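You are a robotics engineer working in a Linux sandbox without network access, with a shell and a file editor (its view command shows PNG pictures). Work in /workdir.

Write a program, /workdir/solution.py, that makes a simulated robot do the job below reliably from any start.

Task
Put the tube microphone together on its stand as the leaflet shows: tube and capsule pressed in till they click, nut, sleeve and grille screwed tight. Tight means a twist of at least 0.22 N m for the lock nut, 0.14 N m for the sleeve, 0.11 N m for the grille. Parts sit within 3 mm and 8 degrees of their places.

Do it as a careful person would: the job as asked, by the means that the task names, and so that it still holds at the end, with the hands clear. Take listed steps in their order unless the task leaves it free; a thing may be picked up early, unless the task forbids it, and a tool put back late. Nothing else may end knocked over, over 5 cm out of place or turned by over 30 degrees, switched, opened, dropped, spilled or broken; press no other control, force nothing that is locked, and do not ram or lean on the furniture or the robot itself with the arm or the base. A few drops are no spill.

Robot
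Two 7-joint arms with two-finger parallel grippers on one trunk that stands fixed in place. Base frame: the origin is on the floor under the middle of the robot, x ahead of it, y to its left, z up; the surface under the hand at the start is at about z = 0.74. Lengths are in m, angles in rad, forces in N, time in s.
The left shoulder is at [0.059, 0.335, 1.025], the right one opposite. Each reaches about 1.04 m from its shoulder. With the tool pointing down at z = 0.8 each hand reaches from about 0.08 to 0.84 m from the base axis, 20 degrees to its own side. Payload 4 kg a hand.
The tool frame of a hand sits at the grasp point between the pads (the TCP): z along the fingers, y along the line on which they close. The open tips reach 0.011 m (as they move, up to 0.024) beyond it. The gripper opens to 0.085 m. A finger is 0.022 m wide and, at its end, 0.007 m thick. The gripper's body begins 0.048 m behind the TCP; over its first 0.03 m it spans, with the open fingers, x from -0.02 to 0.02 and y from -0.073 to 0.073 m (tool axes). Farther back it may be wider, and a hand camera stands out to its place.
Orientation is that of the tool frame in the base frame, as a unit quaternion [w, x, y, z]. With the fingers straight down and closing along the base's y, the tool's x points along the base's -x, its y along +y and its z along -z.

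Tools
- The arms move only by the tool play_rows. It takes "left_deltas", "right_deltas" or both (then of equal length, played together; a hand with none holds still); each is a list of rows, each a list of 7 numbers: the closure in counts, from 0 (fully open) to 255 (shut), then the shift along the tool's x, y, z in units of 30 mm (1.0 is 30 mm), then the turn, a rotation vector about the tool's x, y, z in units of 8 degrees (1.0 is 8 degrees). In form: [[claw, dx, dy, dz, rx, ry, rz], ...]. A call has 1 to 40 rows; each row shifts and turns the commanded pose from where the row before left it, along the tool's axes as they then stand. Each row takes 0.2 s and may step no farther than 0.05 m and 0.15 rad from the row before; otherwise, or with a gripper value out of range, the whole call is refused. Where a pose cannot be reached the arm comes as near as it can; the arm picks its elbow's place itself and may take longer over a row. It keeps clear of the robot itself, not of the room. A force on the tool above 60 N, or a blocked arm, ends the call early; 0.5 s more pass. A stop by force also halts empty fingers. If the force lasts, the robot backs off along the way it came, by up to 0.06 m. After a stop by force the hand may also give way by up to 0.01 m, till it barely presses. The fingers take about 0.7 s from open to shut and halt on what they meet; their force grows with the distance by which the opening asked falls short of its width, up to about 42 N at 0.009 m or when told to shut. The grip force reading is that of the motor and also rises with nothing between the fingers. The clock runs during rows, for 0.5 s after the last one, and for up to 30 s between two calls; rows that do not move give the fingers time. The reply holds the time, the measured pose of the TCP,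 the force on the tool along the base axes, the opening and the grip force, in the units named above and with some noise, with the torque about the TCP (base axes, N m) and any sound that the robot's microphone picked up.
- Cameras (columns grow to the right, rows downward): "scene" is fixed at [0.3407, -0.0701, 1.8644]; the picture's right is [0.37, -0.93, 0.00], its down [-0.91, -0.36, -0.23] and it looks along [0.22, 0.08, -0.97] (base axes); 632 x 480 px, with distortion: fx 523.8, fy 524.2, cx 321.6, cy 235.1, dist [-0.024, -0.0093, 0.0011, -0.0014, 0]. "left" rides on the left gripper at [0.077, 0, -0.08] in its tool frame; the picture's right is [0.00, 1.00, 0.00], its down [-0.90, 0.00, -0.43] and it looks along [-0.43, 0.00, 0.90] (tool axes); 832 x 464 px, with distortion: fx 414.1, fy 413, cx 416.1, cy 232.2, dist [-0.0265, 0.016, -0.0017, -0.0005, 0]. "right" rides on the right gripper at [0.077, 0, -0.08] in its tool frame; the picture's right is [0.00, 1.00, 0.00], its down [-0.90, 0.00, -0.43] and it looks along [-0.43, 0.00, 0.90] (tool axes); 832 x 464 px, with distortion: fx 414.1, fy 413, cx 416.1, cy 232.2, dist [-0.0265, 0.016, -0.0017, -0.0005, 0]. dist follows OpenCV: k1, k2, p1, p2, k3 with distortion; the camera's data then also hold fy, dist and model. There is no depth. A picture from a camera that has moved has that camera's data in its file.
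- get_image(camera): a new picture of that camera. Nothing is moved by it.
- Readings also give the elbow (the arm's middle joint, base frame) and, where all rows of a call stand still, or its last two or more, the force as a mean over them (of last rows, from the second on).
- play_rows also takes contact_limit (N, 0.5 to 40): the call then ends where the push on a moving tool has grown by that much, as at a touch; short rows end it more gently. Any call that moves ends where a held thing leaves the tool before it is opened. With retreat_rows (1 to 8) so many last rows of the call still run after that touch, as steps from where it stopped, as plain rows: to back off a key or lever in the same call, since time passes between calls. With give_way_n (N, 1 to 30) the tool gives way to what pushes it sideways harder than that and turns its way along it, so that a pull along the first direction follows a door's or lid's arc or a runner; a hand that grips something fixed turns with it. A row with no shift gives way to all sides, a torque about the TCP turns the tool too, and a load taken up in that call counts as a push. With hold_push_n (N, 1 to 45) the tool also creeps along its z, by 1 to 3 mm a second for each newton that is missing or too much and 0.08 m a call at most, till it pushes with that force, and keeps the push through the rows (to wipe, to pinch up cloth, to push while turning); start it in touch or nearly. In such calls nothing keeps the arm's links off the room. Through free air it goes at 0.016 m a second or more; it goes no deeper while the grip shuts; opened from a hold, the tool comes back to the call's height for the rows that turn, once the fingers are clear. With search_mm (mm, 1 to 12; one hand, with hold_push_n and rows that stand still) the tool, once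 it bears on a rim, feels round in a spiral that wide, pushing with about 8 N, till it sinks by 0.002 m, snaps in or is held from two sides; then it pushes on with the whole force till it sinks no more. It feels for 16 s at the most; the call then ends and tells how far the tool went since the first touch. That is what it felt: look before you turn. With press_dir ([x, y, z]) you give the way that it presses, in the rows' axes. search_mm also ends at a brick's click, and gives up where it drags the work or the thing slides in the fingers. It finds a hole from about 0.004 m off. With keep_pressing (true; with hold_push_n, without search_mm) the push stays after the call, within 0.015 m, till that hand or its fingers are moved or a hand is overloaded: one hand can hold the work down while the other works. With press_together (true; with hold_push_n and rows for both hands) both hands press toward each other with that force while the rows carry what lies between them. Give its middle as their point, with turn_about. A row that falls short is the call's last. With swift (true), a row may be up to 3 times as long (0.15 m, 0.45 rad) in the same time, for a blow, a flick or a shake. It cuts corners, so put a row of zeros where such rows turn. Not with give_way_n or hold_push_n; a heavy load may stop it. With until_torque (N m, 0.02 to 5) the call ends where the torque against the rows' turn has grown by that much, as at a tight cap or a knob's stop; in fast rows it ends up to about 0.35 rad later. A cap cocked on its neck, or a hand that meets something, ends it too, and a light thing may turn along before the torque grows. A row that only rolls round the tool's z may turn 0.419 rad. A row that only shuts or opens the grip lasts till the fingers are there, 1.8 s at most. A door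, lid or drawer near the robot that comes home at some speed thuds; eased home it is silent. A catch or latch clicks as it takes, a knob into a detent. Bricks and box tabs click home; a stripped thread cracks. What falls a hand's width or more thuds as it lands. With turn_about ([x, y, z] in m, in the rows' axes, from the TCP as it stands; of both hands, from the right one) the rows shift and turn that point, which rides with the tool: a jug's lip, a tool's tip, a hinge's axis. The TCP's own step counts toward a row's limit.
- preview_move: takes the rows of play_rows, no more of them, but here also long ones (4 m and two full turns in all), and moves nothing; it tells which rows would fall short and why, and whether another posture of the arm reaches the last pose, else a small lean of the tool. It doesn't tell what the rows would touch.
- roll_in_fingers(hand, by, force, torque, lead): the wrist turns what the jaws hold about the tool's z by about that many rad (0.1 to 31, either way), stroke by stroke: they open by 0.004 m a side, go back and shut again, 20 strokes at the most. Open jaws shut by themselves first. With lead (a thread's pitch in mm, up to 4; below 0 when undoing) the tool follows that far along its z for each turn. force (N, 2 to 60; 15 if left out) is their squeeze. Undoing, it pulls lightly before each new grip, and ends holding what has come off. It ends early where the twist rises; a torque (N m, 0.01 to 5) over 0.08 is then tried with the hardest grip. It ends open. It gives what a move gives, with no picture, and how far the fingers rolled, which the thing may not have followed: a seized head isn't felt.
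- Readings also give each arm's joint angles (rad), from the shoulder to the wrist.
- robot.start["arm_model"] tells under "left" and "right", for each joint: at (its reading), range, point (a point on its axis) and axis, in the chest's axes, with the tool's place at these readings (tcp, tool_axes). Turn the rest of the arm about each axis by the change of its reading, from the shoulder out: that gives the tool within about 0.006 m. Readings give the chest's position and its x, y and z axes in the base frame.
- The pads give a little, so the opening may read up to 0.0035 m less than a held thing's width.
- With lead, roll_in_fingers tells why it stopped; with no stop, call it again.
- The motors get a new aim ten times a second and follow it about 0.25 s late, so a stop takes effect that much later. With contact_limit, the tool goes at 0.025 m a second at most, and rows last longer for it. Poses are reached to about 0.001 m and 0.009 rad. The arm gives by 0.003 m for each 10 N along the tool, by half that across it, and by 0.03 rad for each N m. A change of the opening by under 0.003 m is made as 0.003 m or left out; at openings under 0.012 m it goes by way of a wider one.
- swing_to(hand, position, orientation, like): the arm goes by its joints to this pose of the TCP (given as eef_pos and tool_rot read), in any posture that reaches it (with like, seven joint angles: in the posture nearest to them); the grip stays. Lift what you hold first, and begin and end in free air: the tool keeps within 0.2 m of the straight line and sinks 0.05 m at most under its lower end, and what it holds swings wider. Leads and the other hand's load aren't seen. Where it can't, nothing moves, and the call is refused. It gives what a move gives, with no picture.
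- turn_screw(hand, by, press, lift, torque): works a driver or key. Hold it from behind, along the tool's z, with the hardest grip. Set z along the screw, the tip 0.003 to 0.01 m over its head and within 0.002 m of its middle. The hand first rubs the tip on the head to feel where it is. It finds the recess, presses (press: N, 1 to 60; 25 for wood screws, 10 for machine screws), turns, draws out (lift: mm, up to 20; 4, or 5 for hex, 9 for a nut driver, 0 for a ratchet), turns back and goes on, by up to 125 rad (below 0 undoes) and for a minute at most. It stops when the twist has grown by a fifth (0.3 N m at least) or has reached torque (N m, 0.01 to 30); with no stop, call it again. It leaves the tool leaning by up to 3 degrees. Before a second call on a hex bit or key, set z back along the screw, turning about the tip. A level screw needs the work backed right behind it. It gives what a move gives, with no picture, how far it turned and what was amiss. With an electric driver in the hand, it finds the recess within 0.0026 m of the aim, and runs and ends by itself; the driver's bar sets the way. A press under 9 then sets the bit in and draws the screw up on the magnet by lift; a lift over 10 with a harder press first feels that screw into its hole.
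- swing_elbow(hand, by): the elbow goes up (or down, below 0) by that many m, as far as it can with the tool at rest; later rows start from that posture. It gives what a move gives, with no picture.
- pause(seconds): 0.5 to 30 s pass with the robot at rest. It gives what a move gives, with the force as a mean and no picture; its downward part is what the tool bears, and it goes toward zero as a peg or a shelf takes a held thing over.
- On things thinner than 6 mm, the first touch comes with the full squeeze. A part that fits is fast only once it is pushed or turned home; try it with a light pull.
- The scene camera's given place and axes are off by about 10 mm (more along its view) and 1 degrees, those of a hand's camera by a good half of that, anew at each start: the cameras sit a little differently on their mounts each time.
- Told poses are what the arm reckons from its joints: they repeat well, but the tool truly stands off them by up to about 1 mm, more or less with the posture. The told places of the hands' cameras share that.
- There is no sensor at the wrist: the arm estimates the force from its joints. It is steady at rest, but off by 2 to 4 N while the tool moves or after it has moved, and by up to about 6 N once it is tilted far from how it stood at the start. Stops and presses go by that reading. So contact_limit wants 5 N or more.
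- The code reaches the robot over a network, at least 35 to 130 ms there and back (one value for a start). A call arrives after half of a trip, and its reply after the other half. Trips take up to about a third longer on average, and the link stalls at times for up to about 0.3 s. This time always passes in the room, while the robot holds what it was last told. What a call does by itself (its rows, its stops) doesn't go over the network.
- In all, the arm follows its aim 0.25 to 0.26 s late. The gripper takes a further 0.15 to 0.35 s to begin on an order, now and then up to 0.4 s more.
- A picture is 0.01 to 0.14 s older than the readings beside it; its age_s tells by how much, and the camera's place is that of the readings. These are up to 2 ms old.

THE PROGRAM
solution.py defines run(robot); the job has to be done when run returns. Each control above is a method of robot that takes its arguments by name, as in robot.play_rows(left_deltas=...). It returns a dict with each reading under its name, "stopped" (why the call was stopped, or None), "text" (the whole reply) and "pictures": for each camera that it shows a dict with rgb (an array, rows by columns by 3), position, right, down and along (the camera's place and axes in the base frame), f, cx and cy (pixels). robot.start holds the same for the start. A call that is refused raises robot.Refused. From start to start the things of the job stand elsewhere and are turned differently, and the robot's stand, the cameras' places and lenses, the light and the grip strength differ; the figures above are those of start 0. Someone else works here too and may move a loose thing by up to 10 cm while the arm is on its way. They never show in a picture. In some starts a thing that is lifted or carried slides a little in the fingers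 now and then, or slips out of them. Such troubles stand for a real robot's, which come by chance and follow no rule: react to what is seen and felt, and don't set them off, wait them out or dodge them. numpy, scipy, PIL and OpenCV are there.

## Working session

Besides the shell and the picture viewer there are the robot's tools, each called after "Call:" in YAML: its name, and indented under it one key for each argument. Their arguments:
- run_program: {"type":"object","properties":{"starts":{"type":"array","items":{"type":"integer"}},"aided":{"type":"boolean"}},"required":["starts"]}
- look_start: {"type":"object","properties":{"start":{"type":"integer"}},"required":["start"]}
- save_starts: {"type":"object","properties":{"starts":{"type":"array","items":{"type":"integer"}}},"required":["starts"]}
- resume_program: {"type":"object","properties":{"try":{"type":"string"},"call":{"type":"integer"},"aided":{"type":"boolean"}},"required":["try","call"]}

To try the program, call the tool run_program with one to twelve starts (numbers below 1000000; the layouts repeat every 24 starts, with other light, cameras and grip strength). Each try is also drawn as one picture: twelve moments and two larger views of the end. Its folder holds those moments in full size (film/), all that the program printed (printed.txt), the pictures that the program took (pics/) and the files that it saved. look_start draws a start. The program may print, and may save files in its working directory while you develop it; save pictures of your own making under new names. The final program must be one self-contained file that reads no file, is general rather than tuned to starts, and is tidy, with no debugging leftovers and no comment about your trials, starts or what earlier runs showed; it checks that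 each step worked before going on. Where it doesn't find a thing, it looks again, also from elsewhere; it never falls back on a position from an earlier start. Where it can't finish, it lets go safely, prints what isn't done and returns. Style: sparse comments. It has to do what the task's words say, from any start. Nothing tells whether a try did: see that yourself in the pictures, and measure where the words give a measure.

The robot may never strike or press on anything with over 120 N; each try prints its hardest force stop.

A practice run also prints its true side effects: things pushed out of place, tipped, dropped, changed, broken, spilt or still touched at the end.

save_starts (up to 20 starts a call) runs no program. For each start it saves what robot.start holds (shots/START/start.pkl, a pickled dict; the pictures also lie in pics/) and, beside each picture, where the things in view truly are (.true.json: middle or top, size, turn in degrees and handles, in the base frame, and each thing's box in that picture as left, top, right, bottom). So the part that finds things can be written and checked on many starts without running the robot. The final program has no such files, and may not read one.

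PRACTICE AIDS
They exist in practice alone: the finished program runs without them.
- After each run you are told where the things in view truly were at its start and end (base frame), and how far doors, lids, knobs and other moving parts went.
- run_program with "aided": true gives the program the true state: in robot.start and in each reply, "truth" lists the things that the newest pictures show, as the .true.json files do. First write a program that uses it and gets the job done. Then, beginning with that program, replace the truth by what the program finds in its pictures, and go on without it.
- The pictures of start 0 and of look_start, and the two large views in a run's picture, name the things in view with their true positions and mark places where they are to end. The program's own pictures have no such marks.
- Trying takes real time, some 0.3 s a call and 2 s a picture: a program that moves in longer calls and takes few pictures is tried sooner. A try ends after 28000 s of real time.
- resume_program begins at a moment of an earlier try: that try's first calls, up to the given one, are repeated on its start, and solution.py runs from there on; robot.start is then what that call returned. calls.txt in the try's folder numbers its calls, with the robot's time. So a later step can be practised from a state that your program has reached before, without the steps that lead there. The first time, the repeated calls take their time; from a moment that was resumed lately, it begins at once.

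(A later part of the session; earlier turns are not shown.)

```bash
cd /workdir; cat src/60_job.py
```

```text
# ---------------------------------------------------------------- the job

class Thread:
    """Where a screwed part is gripped (mm), its turns, the push that keeps what is below from spinning, and its twist."""

    def __init__(self, low, bite, turns, push, twist):
        self.low, self.bite, self.turns, self.push, self.twist = low * MM, bite * MM, turns, push, twist


THREADS = {"nut": Thread(4, 8, 6, 5, 0.22), "sleeve": Thread(60, 10, 3, 18, 0.14), "grille": Thread(20, 10, 3, 17, 0.11)}
PLUGS = ("tube", "capsule")
ASIDES = (0, 0, 5, -5, 9, -9)
SIDE_VIEWS = {(0.09, 0.08, 0): 0, (0.06, 0.04, 0): 1, (0.09, 0.14, 0.04): 0.5}  # aside, back, down: cost
SQUEEZE, HOME = 12 * MM, 2.5 * MM
STIFFNESS = 1400  # N for each m by which the commanded pose lies beyond a firm stop
FAST, SLOW = 0.4, 0.05  # rad a row
STEPS = {"ring": "rubber ring on the spigot", "mount": "shock mount on the post", "nut": "lock nut screwed tight",
         "body": "body in the cup", "tube": "tube pressed in", "sleeve": "sleeve screwed tight",
         "capsule": "capsule pressed in", "grille": "grille screwed tight", "filter": "pop filter in its socket"}


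def orbit(local, angle):
    """The step that turns the tool about the z axis of the frame in which its pose is given."""
    change = inv(local) @ spin(Z, angle) @ local
    return np.r_[change[:3, 3], turn_of(change[:3, :3])]


class Job(Scout):
    def __init__(self, robot):
        super().__init__(robot)
        self.done, self.last_place = [], np.array([0.6, 0, TABLE])
        self.dislike, self.choice, self.wound, self.reseated = collections.Counter(), None, 0, set()

    def assemble(self):
        self.persist("survey", self.explore)
        for name in PARTS:
            self.dislike.clear()
            self.persist(name, lambda: self.work_on(name))
            self.done.append(name)

    def persist(self, title, step):
        """Takes a step until it tells that it is done, and gets the hands free after each trouble."""
        for _ in range(12):
            try:
                if step():
                    return
            except Trouble as trouble:
                print(f"{title}: {trouble}; trying again")
                self.dislike[self.choice] += 1.5 * isinstance(trouble, Unreachable)
                self.recover()
        raise Trouble(f"no success with the {title}")

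    def work_on(self, name):
        """Takes the next step with a part; tells whether that finished it."""
        bench, holding = self.bench, [hand for hand in self.hands if hand.cargo]
        for lost in ("base", name):
            if lost in bench.missing:
                self.find(lost, bench.poses[lost][:3, 3] if lost in bench.poses else self.last_place)
        if name in bench.fitted:
            home = self.inspect(self.nearest_hand(bench.seat(name)[:3, 3]), name)
        elif holding:
            home = self.place(holding[0])
        else:
            plan = self.approach(name)
            self.pick(name, plan)
            if not plan.place:
                self.put_down(plan.hand)
                return False
            home = self.place(plan.hand)
        if name in THREADS:
            self.screw(name)
        elif not home or name in PLUGS and not self.clicked():
            self.push_home(name)
        if name == "grille":
            self.gauge_microphone(self.nearest_hand(bench.seat(name)[:3, 3]))
            self.true_up("sleeve")
        elif name == "filter":
            self.true_up(name)
        return True

    def recover(self):
        """Gets the hands free, with whatever they still hold put down."""
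        for hand in self.hands:
            if hand.cargo and hand.holds(hand.grasp.width):
                hand.slide(raised(hand.pose, 0.03 + PARTS[hand.cargo].sinks * self.over_seat(hand)), contact_limit=15)
                with contextlib.suppress(Trouble):
                    self.put_down(hand)
                    continue
            if hand.cargo and not hand.holds(hand.grasp.width):
                self.lose(hand)
            if not hand.cargo and hand.side not in self.parked:
                hand.grip(max(hand.asked, hand.width + 0.012 * hand.holds(hand.width)))
                hand.slide(backed(hand.pose, 0.05), contact_limit=15)

    def over_seat(self, hand):
        place = apply(inv(self.bench.seat(hand.cargo)) @ hand.pose, hand.held[:3, 3])
        return norm(place[:2]) < 0.012 and place[2] < PARTS[hand.cargo].sinks + 0.015

    def lose(self, hand):
        """The part has left the fingers: it may be on its seat, or anywhere."""
        if self.over_seat(hand):
            self.bench.fitted[hand.cargo] = inv(self.bench.poses["base"]) @ self.bench.seat(hand.cargo)
        else:
            self.bench.missing.add(hand.cargo)
        self.last_place = hand.pose[:3, 3]
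        hand.let_go(hand.grasp.width + 0.008)

    # ------------------------------------------------------------ picking up

    def choose(self, name, earlier):
        dislike = self.dislike.copy()
        if earlier:
            dislike[self.choice] -= 0.5
        unsure = name in PLUGS and stands(self.bench.poses[name])  # its ends can be told apart only where it lies
        plan = Plan() if unsure else plan_transfer(self.hands, self.bench, name, dislike)
        if plan.cost > 3.5:
            shift = plan_shift(self.hands, self.bench, name, dislike)
            plan = shift if shift.cost + 0.5 < plan.cost else plan
        if not np.isfinite(plan.cost):
            self.bench.missing.add(name)
            raise Trouble("no way to grip it")
        self.choice = plan.hand.side, plan.grasp.key
        return plan

    def confirm(self, name, view, reach, anywhere=False):
        if not self.spot(name, view, reach, anywhere):
            self.bench.missing.add(name)
            raise Trouble("it is not where it was")

    def middle_of(self, name):
        return apply(self.bench.poses[name], PARTS[name].middle)

    def orient_tube(self):
        """Looks squarely at the side of the tube, where its two ends can be told apart."""
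        middle, poses = self.middle_of("tube"), self.bench.poses
        views = self.views_of(self.nearest_hand(middle), middle, 0.17, (0, 15), ("tube",), across=poses["tube"][:3, 2])
        if views:
            self.confirm("tube", views[-1], 8 * MM, anywhere=True)
            poses["tube"] = tube_way_round(poses["tube"], views)
        return middle if norm(self.middle_of("tube") - middle) > 0.025 else self.middle_of("tube")

    def approach(self, name):
        """Plans how to take a part, and plans again from a close look until the plan stands."""
        plan, oriented_at = None, np.zeros(3)
        for looks in range(5):
            if name == "tube" and norm(self.middle_of(name) - oriented_at) > 0.011:
                plan, oriented_at = None, self.orient_tube()
                continue
            earlier, plan = plan, self.choose(name, plan)
            hand, stand_off = plan.hand, backed(plan.pick.tool, STAND_OFF)
            hand.grip(plan.pick.opening)
            off, askew = apart(hand.pose, stand_off)
            if not earlier or off > 0.02 or askew > 0.2:
                self.go(hand, stand_off, plan.pick.posture)
            if earlier and (off < 0.05 and askew < 0.7 or looks > 2):
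                return plan
            view = hand.picture()
            self.confirm(name, view, 8 * MM, anywhere=True)
            for other, pose in list(self.bench.poses.items()):
                if other not in (name, "base") and SHAPES[other].hull.at(pose).distance(self.middle_of(name)) < 0.07:
                    self.spot(other, view, 3 * MM)
        raise Trouble("it does not stay in one place")

    def pick(self, name, plan):
        hand, bench, grasp, width = plan.hand, self.bench, plan.grasp, plan.grasp.width
        local = inv(bench.levelled(name)) @ plan.pick.tool
        hand.move(backed(plan.pick.tool, STAND_OFF / 2))
        self.confirm(name, hand.picture(), 3 * MM)
        tool = bench.levelled(name) @ local
        self.dislike[self.choice] += 1.5
        if hand.slide(tool, step=0.01, contact_limit=8):
            raise Trouble("the hand touched something on its way")
        hand.move(tool, within=0.8 * MM)
        hand.grip(width - (4 * MM if name == "ring" or grasp.key[0] == "ends" else SQUEEZE))
        for _ in range(3 * (name == "ring")):  # the fingers bounce on the rubber
            if not hand.play([np.zeros(6)] * 5)["stopped"]:
                break
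        if not hand.holds(width):
            hand.grip(plan.pick.opening)
            raise Trouble("the fingers did not shut on it")
        self.dislike[self.choice] -= 1.5 if plan.place else 1
        if name in KEYED:
            grasp.tool = local
        hand.take(name, grasp, tool @ inv(grasp.tool))
        del bench.poses[name]
        if hand.slide(raised(hand.pose, 0.05), step=0.008, contact_limit=30):
            raise Trouble(f"it could not be lifted: {hand.reading['stopped']}")
        if not stands(hand.pose @ hand.held):
            self.glance(hand)

    def put_down(self, hand):
        name = hand.cargo
        places, costs = resting_places(self.hands, self.bench, name, hand.pose[:3, 3])
        for lift in (0, 0.008, 0.02):  # the fingertips may reach the table before the part does
            move = rate_lays(hand, self.bench, name, hand.grasp, raised(places, lift), costs)
            if np.isfinite(move.cost):
                break
        else:
            raise Trouble("no place to put it down")
        self.go(hand, raised(move.tool, 0.05), move.posture)
        self.glance(hand)
        rest = move.tool @ inv(hand.grasp.tool)
        drop = apply(hand.pose @ hand.held, PARTS[name].middle)[2] - apply(rest, PARTS[name].middle)[2]
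        self.lower(hand, raised(hand.pose, 0.003 - drop))
        self.bench.poses[name] = raised(rest, -lift)
        hand.let_go(move.opening)
        hand.move(backed(hand.pose, 0.05), within=5 * MM)

    # ------------------------------------------------------------ setting a part on its seat

    def place(self, hand):
        """Sets the held part on its seat and lets go; tells whether it is right down."""
        name, part = hand.cargo, PARTS[hand.cargo]
        for attempt in range(len(ASIDES) if name in KEYED else 3):
            move = cheapest(rate_places(hand, self.bench, name, hand.grasp, [self.bench.seat(name)],
                                        KEYED.get(name, ROUND), part.sinks + RISE))
            if not np.isfinite(move.cost):
                raise Trouble("the hand cannot bring it to its seat")
            tool = self.line_up(hand, move, attempt > 0)
            if tool is None:
                hand.move(raised(hand.pose, 0.04), within=5 * MM)
                self.find("base", self.bench.poses["base"][:3, 3])
            elif self.feel_in(hand, tool, attempt) and (name != "filter" or self.sink_filter(hand, tool)):
                break
            else:
                hand.move(raised(tool, part.sinks + RISE), within=5 * MM)
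        else:
            self.dislike[self.choice] += 1
            raise Trouble("it does not go onto its seat")
        if name in PLUGS and not self.clicked():
            self.press(hand, tool, 25)
        if not hand.holds(hand.grasp.width):
            raise Trouble("it has left the fingers")
        self.bench.fitted[name] = inv(self.bench.poses["base"]) @ self.bench.seat(name)
        hand.let_go(move.opening)
        hand.move(backed(hand.pose, 0.05), within=5 * MM)
        self.wound = 0
        return self.inspect(hand, name, hand.picture(), part.proud if name in THREADS else HOME)

    def line_up(self, hand, move, doubt):
        """Brings the held part just over its seat; gives the tool's pose with it seated, or None if the base is gone."""
        name, part, views = hand.cargo, PARTS[hand.cargo], []
        aside = self.side_view(hand, raised(move.tool, part.sinks + RISE))
        if np.isfinite(aside.cost):
            self.go(hand, aside.tool, aside.posture)
            views.append(self.glance(hand))
            if not self.sight_base(views, name):
                return None
        hover = raised(self.seating(hand, move.tool), part.sinks + RISE)
        self.go(hand, hover, move.posture)
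        for height in (part.sinks + 0.012, part.sinks + 0.003):
            views.append(self.glance(hand, doubt))
            if not self.sight_base(views, name):
                return None
            tool = self.seating(hand, move.tool)
            hand.move(raised(tool, height), step=0.012, within=0.8 * MM)
        return tool

    def side_view(self, hand, hover):
        """A Move beside the pose over the seat, from where the camera sees the base past the held part."""
        tools = np.array([raised(hover, -down) @ frame((0, side * y, -back)) for y, back, down in SIDE_VIEWS for side in (1, -1)])
        paths, obstacles = np.stack([tools, (tools + hover) / 2, np.broadcast_to(hover, tools.shape)], 1), self.obstacles(hand)
        cost, postures = hand.rate(paths, obstacles)
        cost += np.where(hand.gap(np.nan_to_num(postures), obstacles) > 0.02, np.repeat([*SIDE_VIEWS.values()], 2), np.inf)
        foot = np.r_[self.bench.seat(hand.cargo)[:2, 3], TABLE + 0.04]
        sights = np.array([apply(inv(tool @ CAMERA), foot) for tool in tools])
        cost += 1.5 * (np.abs(sights[:, :2]) > sights[:, 2:] * (0.9, 0.5)).any(1)
        return cheapest(Move(c, tool, hand.width, q) for c, tool, q in zip(cost, tools, postures))

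    def seating(self, hand, near):
        """The tool pose, near a given one, at which the held part is on its seat."""
        seat = self.bench.seat(hand.cargo)
        angle = heading((inv(seat) @ near @ hand.held)[:3, 0])
        angle = min(KEYED.get(hand.cargo, [angle]), key=lambda option: abs(wrapped(option - angle)))
        tool = seat @ spin(Z, angle) @ inv(hand.held)
        if apart(tool, near)[1] > 12 * DEG:
            hand.grasp.tool = inv(hand.held)
            if not np.isfinite(rate_places(hand, self.bench, hand.cargo, hand.grasp, [seat], [angle], RISE)[0].cost):
                raise Trouble("it has turned too far in the fingers")
        return tool

    def lower(self, hand, tool, limit=6):
        """Down until the held part bears on something; gives how far above the pose the tool then is."""
        hand.slide(raised(tool, -0.006), step=0.0015, contact_limit=limit)
        return hand.pose[2, 3] - tool[2, 3]

    def feel_in(self, hand, tool, attempt):
        """Lowers the held part and feels for its seat; tells whether it went in."""
        name, part = hand.cargo, PARTS[hand.cargo]
        hand.sounds = hand.other.sounds = ""

        def proud(slack=0):
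            return hand.pose[2, 3] - tool[2, 3] > part.proud + slack and hand.holds(hand.grasp.width)

        if name == "filter" and ASIDES[attempt]:  # its foot is hardest to place by sight along the fingers
            tool = shifted(tool, unit(tool[:3, 2] * (1, 1, 0)) * ASIDES[attempt] * MM)
            hand.move(raised(tool, part.sinks + 0.003), within=0.8 * MM)
        self.lower(hand, tool)
        if proud():
            self.glance(hand, name == "mount")
            tool = raised(tool, self.seating(hand, tool)[2, 3] - tool[2, 3])
        if proud() and name == "mount":  # a harder push on its eye would only tip it in the fingers
            return False
        if proud():
            self.lower(hand, tool, 9)
        if not proud():
            return True
        felt = hand.play([np.zeros(6)] * 3, hold_push_n=9, press_dir=(-hand.pose[2, :3]).tolist(), search_mm=4)["stopped"]
        return not proud(1.5 * MM * ("two sides" in (felt or "")))

    def stand_upright(self, hand, tool):
        """Turns the filter about its foot until the hand is straight over the socket again."""
        foot = apply(hand.pose, hand.held[:3, 3])
        lean = np.cross(hand.pose[:3, 3] - tool[:3, 3], Z) / (hand.pose[2, 3] - foot[2])
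        if norm(lean) > 0.4 * DEG:
            hand.slide(frame(foot, turn(0.9 * lean)) @ frame(-foot) @ hand.pose, step=0.001, contact_limit=12)

    def sink_filter(self, hand, tool):
        """Pushes the filter upright into its socket; tells whether it went, and else draws it out."""
        height = hand.pose[2, 3]
        self.stand_upright(hand, tool)
        self.press(hand, tool, 20)
        if hand.pose[2, 3] > max(tool[2, 3] + 6.5 * MM, height - 6 * MM):
            hand.slide(raised(hand.pose, 0.02), step=0.004, contact_limit=30)
            return False
        self.stand_upright(hand, tool)
        if hand.pose[2, 3] > tool[2, 3] + 3 * MM:
            self.press(hand, tool, 30)
            self.stand_upright(hand, tool)
        return True

    def inspect(self, hand, name, view=None, home=HOME):
        """Makes sure by sight that a part is on its seat, and tells whether it is right down; looks again if in doubt."""
        bench = self.bench
        if view and name != "filter":  # too tall for one close view
            sighting = self.sight_seated(name, [view], False)
            if sighting.score > 0.2 and self.accept(name, sighting, home):
                return True
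        middle = apply(bench.seat(name), PARTS[name].middle)
        views = self.cross_views(hand, name) if name == "filter" else self.views_of(hand, middle, 0.2, (45, 45), (name,))
        self.confirm_base(views[:1], name)
        for view in views:
            self.register(view, name)
        square, askew = (self.sight_seated(name, views, askew) for askew in (False, True))
        sighting = best_of([square, askew.doubted(0.75)])
        if self.accept(name, sighting, home):
            return True
        if name != "filter" and self.accept(name, sighting, PARTS[name].proud):
            return False
        if name == "ring" and sighting.credible and apart(sighting.pose, bench.seat(name))[0] < 8 * MM:  # cocked on the spigot
            bench.fitted[name] = inv(bench.poses["base"]) @ sighting.pose
            return False
        del bench.fitted[name]
        self.last_place = bench.seat(name)[:3, 3]
        if sighting.credible:
            bench.poses[name] = sighting.pose
        else:
            bench.missing.add(name)
        raise Trouble("it is not on its seat")

    def accept(self, name, sighting, proud):
        """If a sighting shows a part on its seat, notes how it sits there."""
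        seat = self.bench.seat(name)
        off = inv(seat) @ sighting.pose
        askew = norm(turn_of(off[:3, :3])[:3 if name == "mount" else 2])
        if not sighting.credible or norm(off[:2, 3]) > 3 * MM or off[2, 3] > proud or askew > 5 * DEG:
            return False
        if name == "filter":
            play = frame(axes=turn(np.cross(Z, unit(apply(off, PARTS[name].middle)))))
        else:
            play = frame(off[:3, 3] * ((1, 1, 0) if name in ("mount", "body") else (0, 0, name in THREADS)))
        self.bench.fitted[name] = inv(self.bench.poses["base"]) @ seat @ play @ spin(Z, heading(off[:3, 0]) * (name == "mount"))
        return True

    def confirm_base(self, views, name=None):
        if not views or not self.sight_base(views, name):
            self.bench.missing.add("base")
            raise Trouble("the base is not where it was")

    def reach_in(self, plan):
        """Brings the open fingers round a part on the stand; gives the tool's pose there."""
        hand, local = plan.hand, inv(self.bench.poses["base"]) @ plan.pick.tool
        hand.grip(plan.pick.opening)
        self.go(hand, backed(plan.pick.tool, 0.05), plan.pick.posture)
        self.confirm_base([hand.picture()])
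        tool = self.bench.poses["base"] @ local
        if hand.slide(tool, step=0.01, contact_limit=8):
            raise Trouble("the hand touched something on its way")
        return tool

    def gauge_microphone(self, hand):
        views = self.cross_views(hand, "sleeve")
        self.confirm_base(views[:1])
        self.sight_microphone(views)

    def true_up(self, name):
        """The microphone has play in its cup, and the filter in its socket: sets one right while it is seen off its place."""
        bench = self.bench
        for allowed in (1.6, 2, 2.4):
            plan = plan_hold(self.hands, bench, name) if bench.off_place(name) > allowed * MM else Plan()
            if not np.isfinite(plan.cost):
                break
            hand, tool = plan.hand, self.reach_in(plan)
            goal = bench.poses["base"] @ PARTS[name].seat @ inv(bench.pose(name)) @ tool
            hand.move(tool, within=0.8 * MM)
            hand.grip(plan.grasp.width - SQUEEZE)
            if name != "filter":  # eases the weight off the cup
                hand.slide(raised(tool, 1.5 * MM), step=0.001, contact_limit=12)
                hand.slide(raised(goal, 1.5 * MM), step=0.001, contact_limit=12)
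            hand.slide(goal, step=0.001, contact_limit=12)
            hand.grip(plan.pick.opening)
            hand.move(backed(hand.pose, 0.05), within=5 * MM)
            if name == "filter":
                self.inspect(hand, name)
            else:
                self.gauge_microphone(hand)
        if bench.off_place(name) > 3 * MM:
            raise Trouble("it stays off its place")

    # ------------------------------------------------------------ pressing and screwing

    def clicked(self):
        return any(sound in self.hands[0].sounds for sound in ("snap", "click"))

    def press(self, hand, tool, *forces):
        """Pushes straight down to a pose's height with each of the forces in turn until it clicks, and eases off."""
        at_rest, sway = hand.read("wrist_force")[2], 1.5 * MM * (hand.cargo == "filter")  # so that its foot cannot jam
        for force in forces:
            more = max(force - hand.read("wrist_force")[2] + at_rest, 2)
            hand.sink(max(hand.pose[2, 3] - tool[2, 3], 0) + more / STIFFNESS, min(more + 6, 40), sway)
            if self.clicked():
                break
        hand.slide(hand.pose, step=0.006)

    def push_home(self, name):
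        """Pushes on a seated part with the shut fingers; if that doesn't bring it down, it is to be taken off again."""
        bench, plan = self.bench, plan_push(self.hands, self.bench, name)
        if not np.isfinite(plan.cost):
            raise Trouble("no hand can push on it")
        hand, local = plan.hand, inv(bench.seat(name)) @ plan.pick.tool
        proud = bench.pose(name)[2, 3] - bench.seat(name)[2, 3]
        self.go(hand, raised(plan.pick.tool, 0.05), plan.pick.posture)
        self.sight_base([hand.picture()], name)
        hand.grip(0)
        tool = bench.seat(name) @ local
        hand.move(raised(tool, proud + 0.008), within=0.8 * MM)
        self.lower(hand, tool)
        if name not in PLUGS:
            self.press(hand, tool, 25)
        elif not self.clicked():
            self.press(hand, tool, 30, 44, 54)
        hand.move(raised(tool, 0.05), within=5 * MM)
        hand.grip(0.05)
        silent = name in PLUGS and not self.clicked()
        if not self.inspect(hand, name, hand.picture()) or silent and name not in self.reseated:
            self.reseated.add(name)
            bench.poses[name] = bench.pose(name)
            del bench.fitted[name]
            raise Trouble("it does not go home")
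        if silent:
            print(f"the {name} is pressed fully home, but no click was heard")

    def screw(self, name):
        """Runs a part down its thread and tightens it."""
        thread = THREADS[name]
        plan = plan_strokes(self.hands, self.bench, name, thread.low, thread.bite)
        if not np.isfinite(plan.cost):
            raise Trouble("no hand can turn it")
        hand, start = plan.hand, self.reach_in(plan)
        while (left := thread.turns * 2 * np.pi - 0.6 - self.wound) > 0.3:
            self.wound += max(self.stroke(plan, start, left, FAST, thread.push, 0.6)[0], 0.3)
        tight = self.tighten(plan, start, thread)
        hand.move(backed(start, 0.05), within=5 * MM)
        if not self.inspect(hand, name, hand.picture()):
            self.wound = 0
            raise Trouble("it has not gone down its thread")
        if not tight:
            raise Trouble("it does not get tight")

    def tighten(self, plan, start, thread):
        """Turns slowly until more than the twist asked for has stopped the hand twice running, then a little more."""
        stalled = False
        for attempt in range(15):
            push, before = thread.push + 2.5 * (attempt // 5), stalled
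            stalled = self.stroke(plan, start, 0.5 if before else 1.35, SLOW, push, max(thread.twist + 0.04, 0.17))[1]
            if stalled and before:
                self.stroke(plan, start, 0.3, SLOW, push, 0.7)
                return True
        return False

    def stroke(self, plan, start, most, speed, push, twist):
        """Grips, turns while pushing down, lets go and turns back. Gives the angle, and whether the twist ended it."""
        hand, local, width = plan.hand, plan.grasp.tool, plan.grasp.width
        fastest, still = 0.14 if plan.grasp.key else FAST, [np.zeros(6)]
        speed = min(speed, fastest)
        angle = min(most, plan.place, 31 / (1 / speed + 1 / fastest))

        def arc(by, step):
            rows = int(abs(by) / step) + 1
            return [orbit(local, by / rows)] * rows

        hand.move(start, within=0.8 * MM)
        forth, back = still * 6 + arc(-angle, speed), still + arc(angle, fastest)
        stopped = hand.play(forth + back, [width - SQUEEZE] * len(forth) + [plan.pick.opening] * len(back),
                            hold_push_n=push, press_dir=(-start[2, :3]).tolist(), until_torque=twist)["stopped"]
        if hand.pose[2, 3] < start[2, 3] - 0.012:
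            hand.grip(plan.pick.opening)
            raise Trouble("the fingers do not meet it on its thread")
        if not stopped:
            return angle, False
        gripping = hand.holds(width)
        turned = (0.5 - heading((local @ inv(start) @ hand.pose @ inv(local))[:3, 0])) % (2 * np.pi) - 0.5
        hand.grip(plan.pick.opening)
        if turned > 0.2:
            hand.play(arc(turned, fastest))
        return turned if gripping else angle, gripping and "torque" in stopped

    def finish(self):
        """Leaves the hands empty and clear."""
        self.recover()
        for hand in self.hands:
            if hand.cargo:
                hand.slide(raised(hand.pose, TABLE - hand.pose[2, 3]), step=0.01, contact_limit=6)
                hand.let_go(hand.grasp.width + 0.012)
                hand.slide(backed(hand.pose, 0.05), contact_limit=10)
            with contextlib.suppress(Trouble):
                self.park(hand)


def run(robot):
    job = Job(robot)
    try:
        job.assemble()
    except (Trouble, ArithmeticError, LookupError, ValueError) as trouble:
        print(f"Stopped: {trouble}")
    with contextlib.suppress(Trouble):
        job.finish()
    left = [step for name, step in STEPS.items() if name not in job.done]
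    print("Not done: " + "; ".join(left) if left else "The microphone is assembled.")
```

```bash
cd /workdir; cat src/55_scout.py
```

```text
# ---------------------------------------------------------------- getting about and keeping track of things

# In the order in which the things are looked for: the radius of the patch of colour that each shows from above.
PATCHES = {"base": 0.06, "holder": 0.035, "filter": 0.035, "leaflet": 0.06, "sleeve": 0.023, "ring": 0.012,
           "mount": 0.03, "body": 0.018, "grille": 0.022, "capsule": 0.012, "tube": 0.012, "nut": 0.012}
STATIONS = {"left": [(0.42, 0.42), (0.64, 0.42), (0.62, 0.14)], "right": [(0.40, 0.08), (0.42, -0.22), (0.64, -0.2)]}
SURVEY_TURNS = (0, 80 * DEG, -80 * DEG)
LEAFLET_FOOT = Solids.one(frame((-0.007, 0, 0.01)), (0.011, 0.21, 0.01))
UNEXPLORED = Solids.one(frame((0.7, 0.1, 0.85)), (0.4, 0.7, 0.11))


def rests(name, upset):
    """Poses in which a thing may rest on the table, each with whether its turn counts."""
    if name not in PARTS:
        return [(np.eye(4), True)]
    part = PARTS[name]
    upright, flipped, lying = (np.eye(4), name in KEYED), (part.flipped, name in KEYED), (part.lying, True)
    usual = [upright if part.squat else lying]
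    unusual = {"ring": [lying], "filter": [], "tube": [], "mount": [flipped], "capsule": [flipped]}
    return usual + unusual.get(name, [flipped, lying if part.squat else upright]) if upset else usual


class Scout:
    """Moves the arms about the bench and finds out where the things are."""

    def __init__(self, robot):
        self.bench, self.parked, self.unexplored = Bench(), set(), UNEXPLORED
        self.hands = [Hand(robot, side) for side in HANDS]
        self.hands[0].other, self.hands[1].other = self.hands[::-1]

    def obstacles(self, hand):
        return self.bench.hulls() + self.unexplored + ROOM + hand.other.solids() + hand.other.camera_solid()

    def park(self, hand):
        if hand.side not in self.parked:
            place = (0.27, 0.52 if hand.side == "left" else -0.52, 1.1)
            tools = np.array([frame(place, turn(Z * angle) @ DOWN) for angle in ROUND[::3]])
            cost, postures = hand.rate(tools[:, None], ROOM)
            hand.travel(tools[cost.argmin()], postures[cost.argmin()], self.obstacles(hand))
            self.parked.add(hand.side)

    def go(self, hand, tool, posture):
        self.park(hand.other)
        self.parked.discard(hand.side)
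        hand.travel(tool, posture, self.obstacles(hand))

    def nearest_hand(self, point):
        """The handiest one to look at a point with; the filter would cover half of a picture."""
        return min(self.hands, key=lambda hand: norm(hand.chain.shoulder - point)
                   + 0.25 * (hand.side in self.parked) + (hand.cargo == "filter"))

    # ------------------------------------------------------------ taking pictures

    def glance(self, hand, doubt=False):
        """A picture; it also tells how the part in the fingers sits now."""
        view = hand.picture()
        if hand.cargo:
            hand.held, shape = self.fit_held(hand, view, doubt), SHAPES[hand.cargo]
            view.blockers += (shape.hull if hand.cargo == "filter" else shape.solids).at(view.tool @ hand.held)
        return view

    def fit_held(self, hand, view, doubt):
        """The held part's pose in the tool frame. It may have slid and turned between the pads, far if it was pushed."""
        name, screens, tool = hand.cargo, self.bench.screens(), view.tool
        shape = SHAPES[name].squeezed(hand.gripped[1, :3], hand.width / hand.grasp.width if name == "ring" else 1)
        spread = np.array([6e-4, 3e-4, 6e-4, 0.002, 0.002, 0.002]) * shape.contrast
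        unmoved, support = refine(shape, tool @ hand.gripped, [view], spread, tool, screens)
        pitches = grid(21 if doubt else 6, 1.5 if name == "filter" else 3, [[DEG]])
        rolls = grid(5 * (name in KEYED), 2.5, [[DEG]])
        poses = [tool @ spin(Y, pitch) @ hand.gripped @ spin(Z, roll) for pitch in pitches for roll in rolls]
        spread[3:] += 0.02 * (Y + abs(hand.gripped[:3, 2]) * (name in KEYED))

        def likely(pose):
            off, askew = apart(inv(tool) @ pose @ inv(hand.gripped), np.eye(4))
            return 1 / (1 + (off / 0.03 + askew) / (1 + 2 * doubt))

        def worth(pose, edges):
            return edges + (0.3 * refine(SHOULDER, pose, [view], np.zeros(6), None, screens, (2,))[1] if name == "filter" else 0)

        shifts = grid(6 * MM, 0.6 * MM, tool[:3, [0, 2]].T)
        fits = [refine(shape, pose, [view], spread, tool, screens)
                for pose, _ in peaks(shape, poses, [view], shifts, screens, most=300, count=5)]
        if name == "filter":
            fits += [refine(shape, pose, [view], spread, tool, screens, (5, 4, 3, 2, 1.5, 1.5))
                     for pose in filter_guesses(tool @ hand.gripped, view, screens, likely)]
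        better, slid = max(((worth(*fit) * likely(fit[0]), inv(tool) @ fit[0]) for fit in fits), key=lambda fit: fit[0])
        if better < 1.1 * worth(unmoved, support) + 0.015:
            return inv(tool) @ unmoved
        hand.gripped = slid
        return slid

    def views_of(self, hand, point, distance, tilts, without=(), along=0, across=0):
        """A view of a point for each of the tilts, from as different sides as may be, and best along or across a line."""
        moves, views = rate_looks(hand, self.bench, point, distance, (0, 15, 30, 45), without), []
        for tilt in tilts if moves else ():
            def cost(move):
                sight = (move.tool @ CAMERA)[:3, 2]
                alike = [2 * dot(sight, view.pose[:3, 2]) - 1.5 * apart(move.tool, view.tool)[1] for view in views]
                awry = abs(np.arccos(-sight[2] * 0.9999) - tilt * DEG) - abs(dot(sight, along)) + 1.5 * abs(dot(sight, across))
                return move.cost + 4 * awry + max(alike, default=0)
            for move in sorted(moves, key=cost)[:15:5]:
                with contextlib.suppress(Unreachable):
                    self.go(hand, move.tool, move.posture)
                    if not hand.cargo:
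                        hand.grip(OPEN)
                    views.append(self.glance(hand))
                    break
        return views

    def survey(self, hand, yaw):
        views = []
        for x, y in STATIONS[hand.side]:
            tool = frame((x, y, TABLE + 0.3), turn(Z * yaw) @ DOWN)
            cost, postures = hand.rate(tool[None, None], self.bench.hulls() + ROOM)
            if np.isfinite(cost[0]):
                with contextlib.suppress(Unreachable):
                    self.go(hand, tool, postures[0])
                    views.append(self.glance(hand))
        return views

    # ------------------------------------------------------------ finding things

    def explore(self):
        """Finds the base, learns from it how the cameras sit, and finds everything else."""
        views = {hand: [] for hand in self.hands}
        for yaw in SURVEY_TURNS:
            for hand in self.hands:
                views[hand] += self.survey(hand, yaw)
            if "base" in self.bench.missing:
                self.first_sight(views)
            if "base" not in self.bench.missing:
                self.review(sum(views.values(), []), yaw != 0)
            if not self.bench.missing:
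                break
        if "base" in self.bench.missing:
            raise LookupError("the stand base was not found")
        self.unexplored = Solids()
        for hand in self.hands[::-1]:
            self.calibrate(hand)
        return True

    def first_sight(self, views):
        for hand, own in views.items():
            hand.table = np.median([view.table_colour() for view in own], 0)
            for view in own:
                view.table = hand.table
        mounts = {hand: find_fingers(own) for hand, own in views.items()}
        for place in blobs(BLACK, PATCHES["base"], 0.012, sum(views.values(), []), Solids(), count=3):
            fits = {hand: calibrate(own, frame((*place[:2], TABLE)), mounts[hand]) for hand, own in views.items()}
            _, base, support, _ = max(fits.values(), key=lambda fit: fit[2])
            if support > 0.2:
                self.bench.note("base", base)
                for hand, own in views.items():
                    hand.mount = fits[hand][0]
                    for view in own:
                        view.mount = hand.mount
                return

    def calibrate(self, hand):
        for _ in range(3):
            middle = apply(self.bench.poses["base"], (DISC * MM, 0, 0.02))
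            views = self.views_of(hand, middle, 0.23, (15, 15, 40), ("base",))
            if not views:
                return
            mount, base, support, latest = calibrate(views, self.bench.poses["base"], hand.mount)
            if support > 0.2 and latest > 0.4 * support:
                hand.mount, self.bench.poses["base"] = mount, base
                return
            self.find("base", middle)

    def review(self, views, upset=True):
        """Notes which things the views show to be gone, and looks in them for all that are missing."""
        bench, sightings = self.bench, {}
        bench.missing |= {name for name, pose in bench.poses.items()
                          if name != "base" and absent(SHAPES[name], pose, views, bench.screens(name))}
        for name in PATCHES:
            if name in bench.missing:
                sighting = sightings[name] = self.hunt(name, views, upset)
                if sighting.sure if name in PARTS else sighting.credible:
                    bench.note(name, sighting.pose)
        return sightings

    def hunt(self, name, views, upset):
        shape, screens = self.bench.shape(name), self.bench.screens(name)
        if name == "filter" and "holder" in self.bench.poses:
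            sighting = self.sight_in_holder(views)
            if sighting.sure:
                return sighting
        hulls = self.bench.hulls(name, *self.bench.missing, *self.bench.fitted) + OFF_TABLE if name in PARTS else Solids()
        if name == "tube" and "leaflet" in self.bench.poses:  # the dark gap under it looks like the tube
            hulls += LEAFLET_FOOT.at(self.bench.poses["leaflet"])
        tops = [TABLE_TOP] + [self.bench.disc()] * (upset and name in PARTS and "base" not in self.bench.missing)
        best = best_of([hunt(shape, *rest, views, screens, hulls, PATCHES[name], top)
                        for rest in rests(name, upset) for top in tops[:1 if name == "filter" else 2]])
        if upset and name == "filter" and best.support < 0.3:  # it is so long that it seldom comes to lie flat
            places = blobs(BLACK, PATCHES[name], 0.025, views, screens, hulls, count=2)
            return best_of([best] + [slanted(name, place, views, screens, True) for place in places])
        return best

    def sight_in_holder(self, views):
        """Fits the filter in its holder, which may have been moved and looks much the same end for end."""
        poses, screens, middle = self.bench.poses, self.bench.screens("filter", "holder"), extent(SHAPES["holder"])[0]
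        holders = [holder for holder in (poses["holder"], self.hunt("holder", views, False).pose) if holder is not None]
        ends = [end for holder in holders for end in turned_about(holder, apply(holder, middle), (0, np.pi))]
        sightings = [settle(SHAPES["filter"], raised(end, FILTER_FOOT), views, screens + SHAPES["holder"].solids.at(end),
                            0, 3 * MM, 0.01) for end in ends]
        best = best_of(sightings)
        if best.sure:
            poses["holder"] = ends[sightings.index(best)]
        return best

    def find(self, name, near):
        """Looks for a thing that is not where it was: first about there, then everywhere."""
        bench, near, best = self.bench, np.r_[near[:2], TABLE], UNSEEN
        for k, yaw in enumerate((0, *SURVEY_TURNS)):
            bench.missing.add(name)
            views = [] if k else self.views_of(self.nearest_hand(near), near, 0.36, (15, 15))
            sighting = self.review(views or sum((self.survey(hand, yaw) for hand in self.hands), []))[name]
            if sighting.pose is not None and name in PARTS:
                sighting = self.study(name, sighting)
            best = best_of([best, sighting])
            if best.sure if name in PARTS else best.credible:
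                break
        if not best.credible:
            raise LookupError(f"the {name} was not found")
        bench.note(name, best.pose)
        if name == "base":
            self.orient_base()

    def study(self, name, sighting, again=True):
        """Finds from close by how a part has come to rest."""
        bench, part = self.bench, PARTS[name]
        bench.note(name, sighting.pose)
        if name == "filter" and self.in_holder():
            return sighting
        middle, along = apply(sighting.pose, part.middle), sighting.pose[:3, 2] * (1, 1, 0)
        views = self.views_of(self.nearest_hand(middle), middle, max(0.225, 1.3 * part.length), (30, 45), (name,), along)
        if not views:
            return sighting
        place = apply(sighting.pose, SCREEN[:3, 3] if name == "filter" else part.middle)
        propped = bench.hulls(name, *bench.missing).distance(place) < part.length + 0.03
        sighting = best_of([self.hunt(name, views, True), slanted(name, place, views, bench.screens(name), propped)])
        if again and sighting.credible and norm(apply(sighting.pose, part.middle) - middle) > 0.03:
            return self.study(name, sighting, False)
        if name == "nut" and sighting.credible:
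            sighting.pose = nut_way_round(sighting.pose, views)
        return sighting

    def orient_base(self):
        """Finds from close by how the base is turned, which hardly shows from afar."""
        bench = self.bench
        shape, screens, pose = bench.shape("base"), bench.screens("base"), bench.poses["base"]
        middle = apply(pose, X * DISC * MM)
        views = self.views_of(self.nearest_hand(middle), raised(pose, 0.04)[:3, 3], 0.26, (30, 30), ("base", *bench.fitted))
        if views:
            pose = seek(SHAPES["base"], [pose], views, grid(0.02, 0.002), screens, 3)[0]
            turns = turned_about(pose, apply(pose, X * DISC * MM), np.arange(120) * 3 * DEG)
            pose = seek(shape, turns, views, grid(0.004, 0.002), screens, 2, 600)[0]
            spread = (3e-3, 3e-3, 3e-4, 1e-4, 1e-4, 0.05)
            bench.poses["base"] = refine(shape, pose, views, spread, None, screens, (5, 4, 3, 2, 2, 1.5))[0]

    def spot(self, name, view, reach, anywhere=False):
        """Fits a loose thing about where it is thought to be; tells whether it is there."""
        shape, pose, screens = self.bench.shape(name), self.bench.poses[name], self.bench.screens(name)
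        if name == "filter" and self.in_holder():
            self.spot("holder", view, reach)
            self.bench.poses[name] = pose = raised(self.bench.poses["holder"], FILTER_FOOT)
            return settle(shape, pose, [view], screens, 0, 2 * MM, 0.01).credible
        perched = name in PARTS and self.bench.on_base(name)
        swing = 7 * DEG if name not in PARTS or name in KEYED or not stands(pose) else 0
        sightings = [settle(shape, pose, [view], screens, swing, reach, *PERCHED * int(perched))]
        if anywhere:
            middle = apply(sightings[0].pose, PARTS[name].middle)
            if not stands(pose) and name not in ("tube", "nut"):
                end_for_end = turned_about(sightings[0].pose, middle, [np.pi])[0]
                sightings.append(settle(shape, end_for_end, [view], screens, swing, reach))
            other = self.hunt(name, [view], False)
            if other.credible and not perched and norm(apply(other.pose, PARTS[name].middle) - middle) > reach + 5 * MM:
                sightings.append(other.doubted(0.85))
        sighting = best_of(sightings)
        if sighting.credible:
            self.bench.poses[name] = nut_way_round(sighting.pose, [view]) if anywhere and name == "nut" else sighting.pose
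        return sighting.credible

    def in_holder(self):
        poses = self.bench.poses
        return "holder" in poses and stands(poses["filter"]) and apart(poses["holder"], poses["filter"])[0] < 0.012

    def sight_base(self, views, name):
        """Fits the base, and the part on which another is to sit; tells whether the newest view shows the base there."""
        bench = self.bench
        shape, screens, known = bench.shape("base"), bench.screens("base"), bench.poses["base"]
        spread = (1e-3, 1e-3, 3e-4, 1e-4, 1e-4, 0.006 if name in ("mount", "nut", "filter") else 1e-4)
        pose, support = refine(shape, known, views, spread, None, screens, (4, 3, 2, 2, 1.5, 1.5))
        if len(views) == 1:
            nudged = seek(shape, [known], views, grid(6 * MM, MM), screens, 2)[0]
            nudged, better = refine(shape, nudged, views, spread, None, screens, (3, 2, 2, 1.5, 1.5))
            pose = nudged if better > 1.2 * support + 0.02 else pose
        if refine(shape, pose, views[-1:], np.zeros(6), None, screens, (2,))[1] < (0.11 if len(views) == 1 else 0.07):
            return len(views[-1].outline(shape, known, screens)[0]) < 40
        bench.poses["base"], below = pose, BEARERS.get(name)
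        if below:
            spread = (3e-4, 3e-4, 1e-5, 1e-5, 1e-5, 0.005)
            bearer = refine(SHAPES[below], bench.pose(below), views, spread, None, bench.screens(below))[0]
            bench.fitted[below] = inv(pose) @ bearer
        return True

    def cross_views(self, hand, name):
        """Views of a seated part from two sides at right angles, as an offset shows only across the line of sight."""
        seat = self.bench.seat(name)
        middle, sides = apply(seat, PARTS[name].middle), seat[:3, [1, 0]].T
        return [view for side in sides for view in self.views_of(hand, middle, 0.22, (45,), (name,), side)]

    def register(self, view, *without):
        """Sets a view right by what it shows of the stand and of the parts on it but some."""
        bench = self.bench
        shape, known = bench.rig("base", *(name for name in bench.fitted if name not in without)), bench.poses["base"]
        screens = sum((SHAPES[name].solids.at(bench.seat(name)) for name in without), bench.screens("base"))
        pose = seek(shape, [known], [view], grid(4 * MM, MM, view.pose[:3, :2].T), screens, 2, 400)[0]
        spread = np.repeat([1.5 * MM, 0.004], 3)
        pose, support = refine(shape, pose, [view], spread, raised(pose, 0.05), screens, (4, 3, 2, 2, 1.5, 1.5))
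        if support > 0.15:
            view.mount = inv(view.told) @ known @ inv(pose) @ view.pose

    def sight_microphone(self, views):
        """Fits the whole microphone and its mount against the bare base; screwing drags them about."""
        bench, base = self.bench, self.bench.poses["base"]
        for view in views:
            self.register(view, "mount", *MICROPHONE)
        bench.fitted.update({name: PARTS[name].seat for name in MICROPHONE})
        shape, screens = bench.rig(*MICROPHONE), bench.screens(*MICROPHONE)
        pose = seek(shape, [base], views, grid(5 * MM, 0.5 * MM), screens, most=400)[0]
        pose = refine(shape, pose, views, (2e-3, 2e-3, 5e-4, 1e-4, 1e-4, 1e-4), None, screens)[0]
        aside = (inv(base) @ pose)[:3, 3] * (1, 1, 0)
        bench.fitted.update({name: shifted(PARTS[name].seat, aside) for name in MICROPHONE})
        shape, screens, post = SHAPES["mount"], bench.screens("mount"), bench.seat("nut")
        pose = seek(shape, yaws(bench.pose("mount"), post[:3, 3], 3 * DEG, 0.5 * DEG), views, np.zeros((1, 3)), screens)[0]
        bench.fitted["mount"] = inv(base) @ refine(shape, pose, views, (5e-4, 5e-4, 1e-5, 1e-5, 1e-5, 0.01), post, screens)[0]

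    def sight_seated(self, name, views, askew):
        """Fits a part on or over its seat."""
        part, shape, screens = PARTS[name], SHAPES[name], self.bench.screens(name)
        seat = self.bench.seat(name)
        poses = yaws(seat, seat[:3, 3], 42 * DEG * (name == "mount"), 3 * DEG)
        shifts = np.arange(-3 * MM, min(part.sinks, 0.03) + 6 * MM, 0.7 * MM)[:, None] * Z
        spread = (1e-3, 1e-3, 3e-3, 0.03, 0.03, 0.03) if askew else (4e-4, 4e-4, 3e-3, 0.005, 0.005, 0.02)
        if askew:
            poses += [seat @ spin(np.array([np.cos(way), np.sin(way), 0]), tip * DEG) for way in ROUND[::3] for tip in (8, 16)]
            shifts = (shifts[::2, None] + grid(6 * MM, 1.5 * MM)).reshape(-1, 3)
        elif name == "filter":  # its foot has some play in the socket
            poses = [seat @ frame(axes=turn(lean + Z * roll * DEG)) for lean in grid(2.8 * DEG, 0.7 * DEG) for roll in (-3, 0, 3)]
        fits = [refine(shape, pose, views, spread, None, screens)
                for pose, _ in peaks(shape, poses, views, shifts, screens, most=300)]
        pose, support = max(fits, key=lambda fit: fit[1])
        return Sighting(pose, support, colour_match(shape, pose, views, screens)[0])
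```

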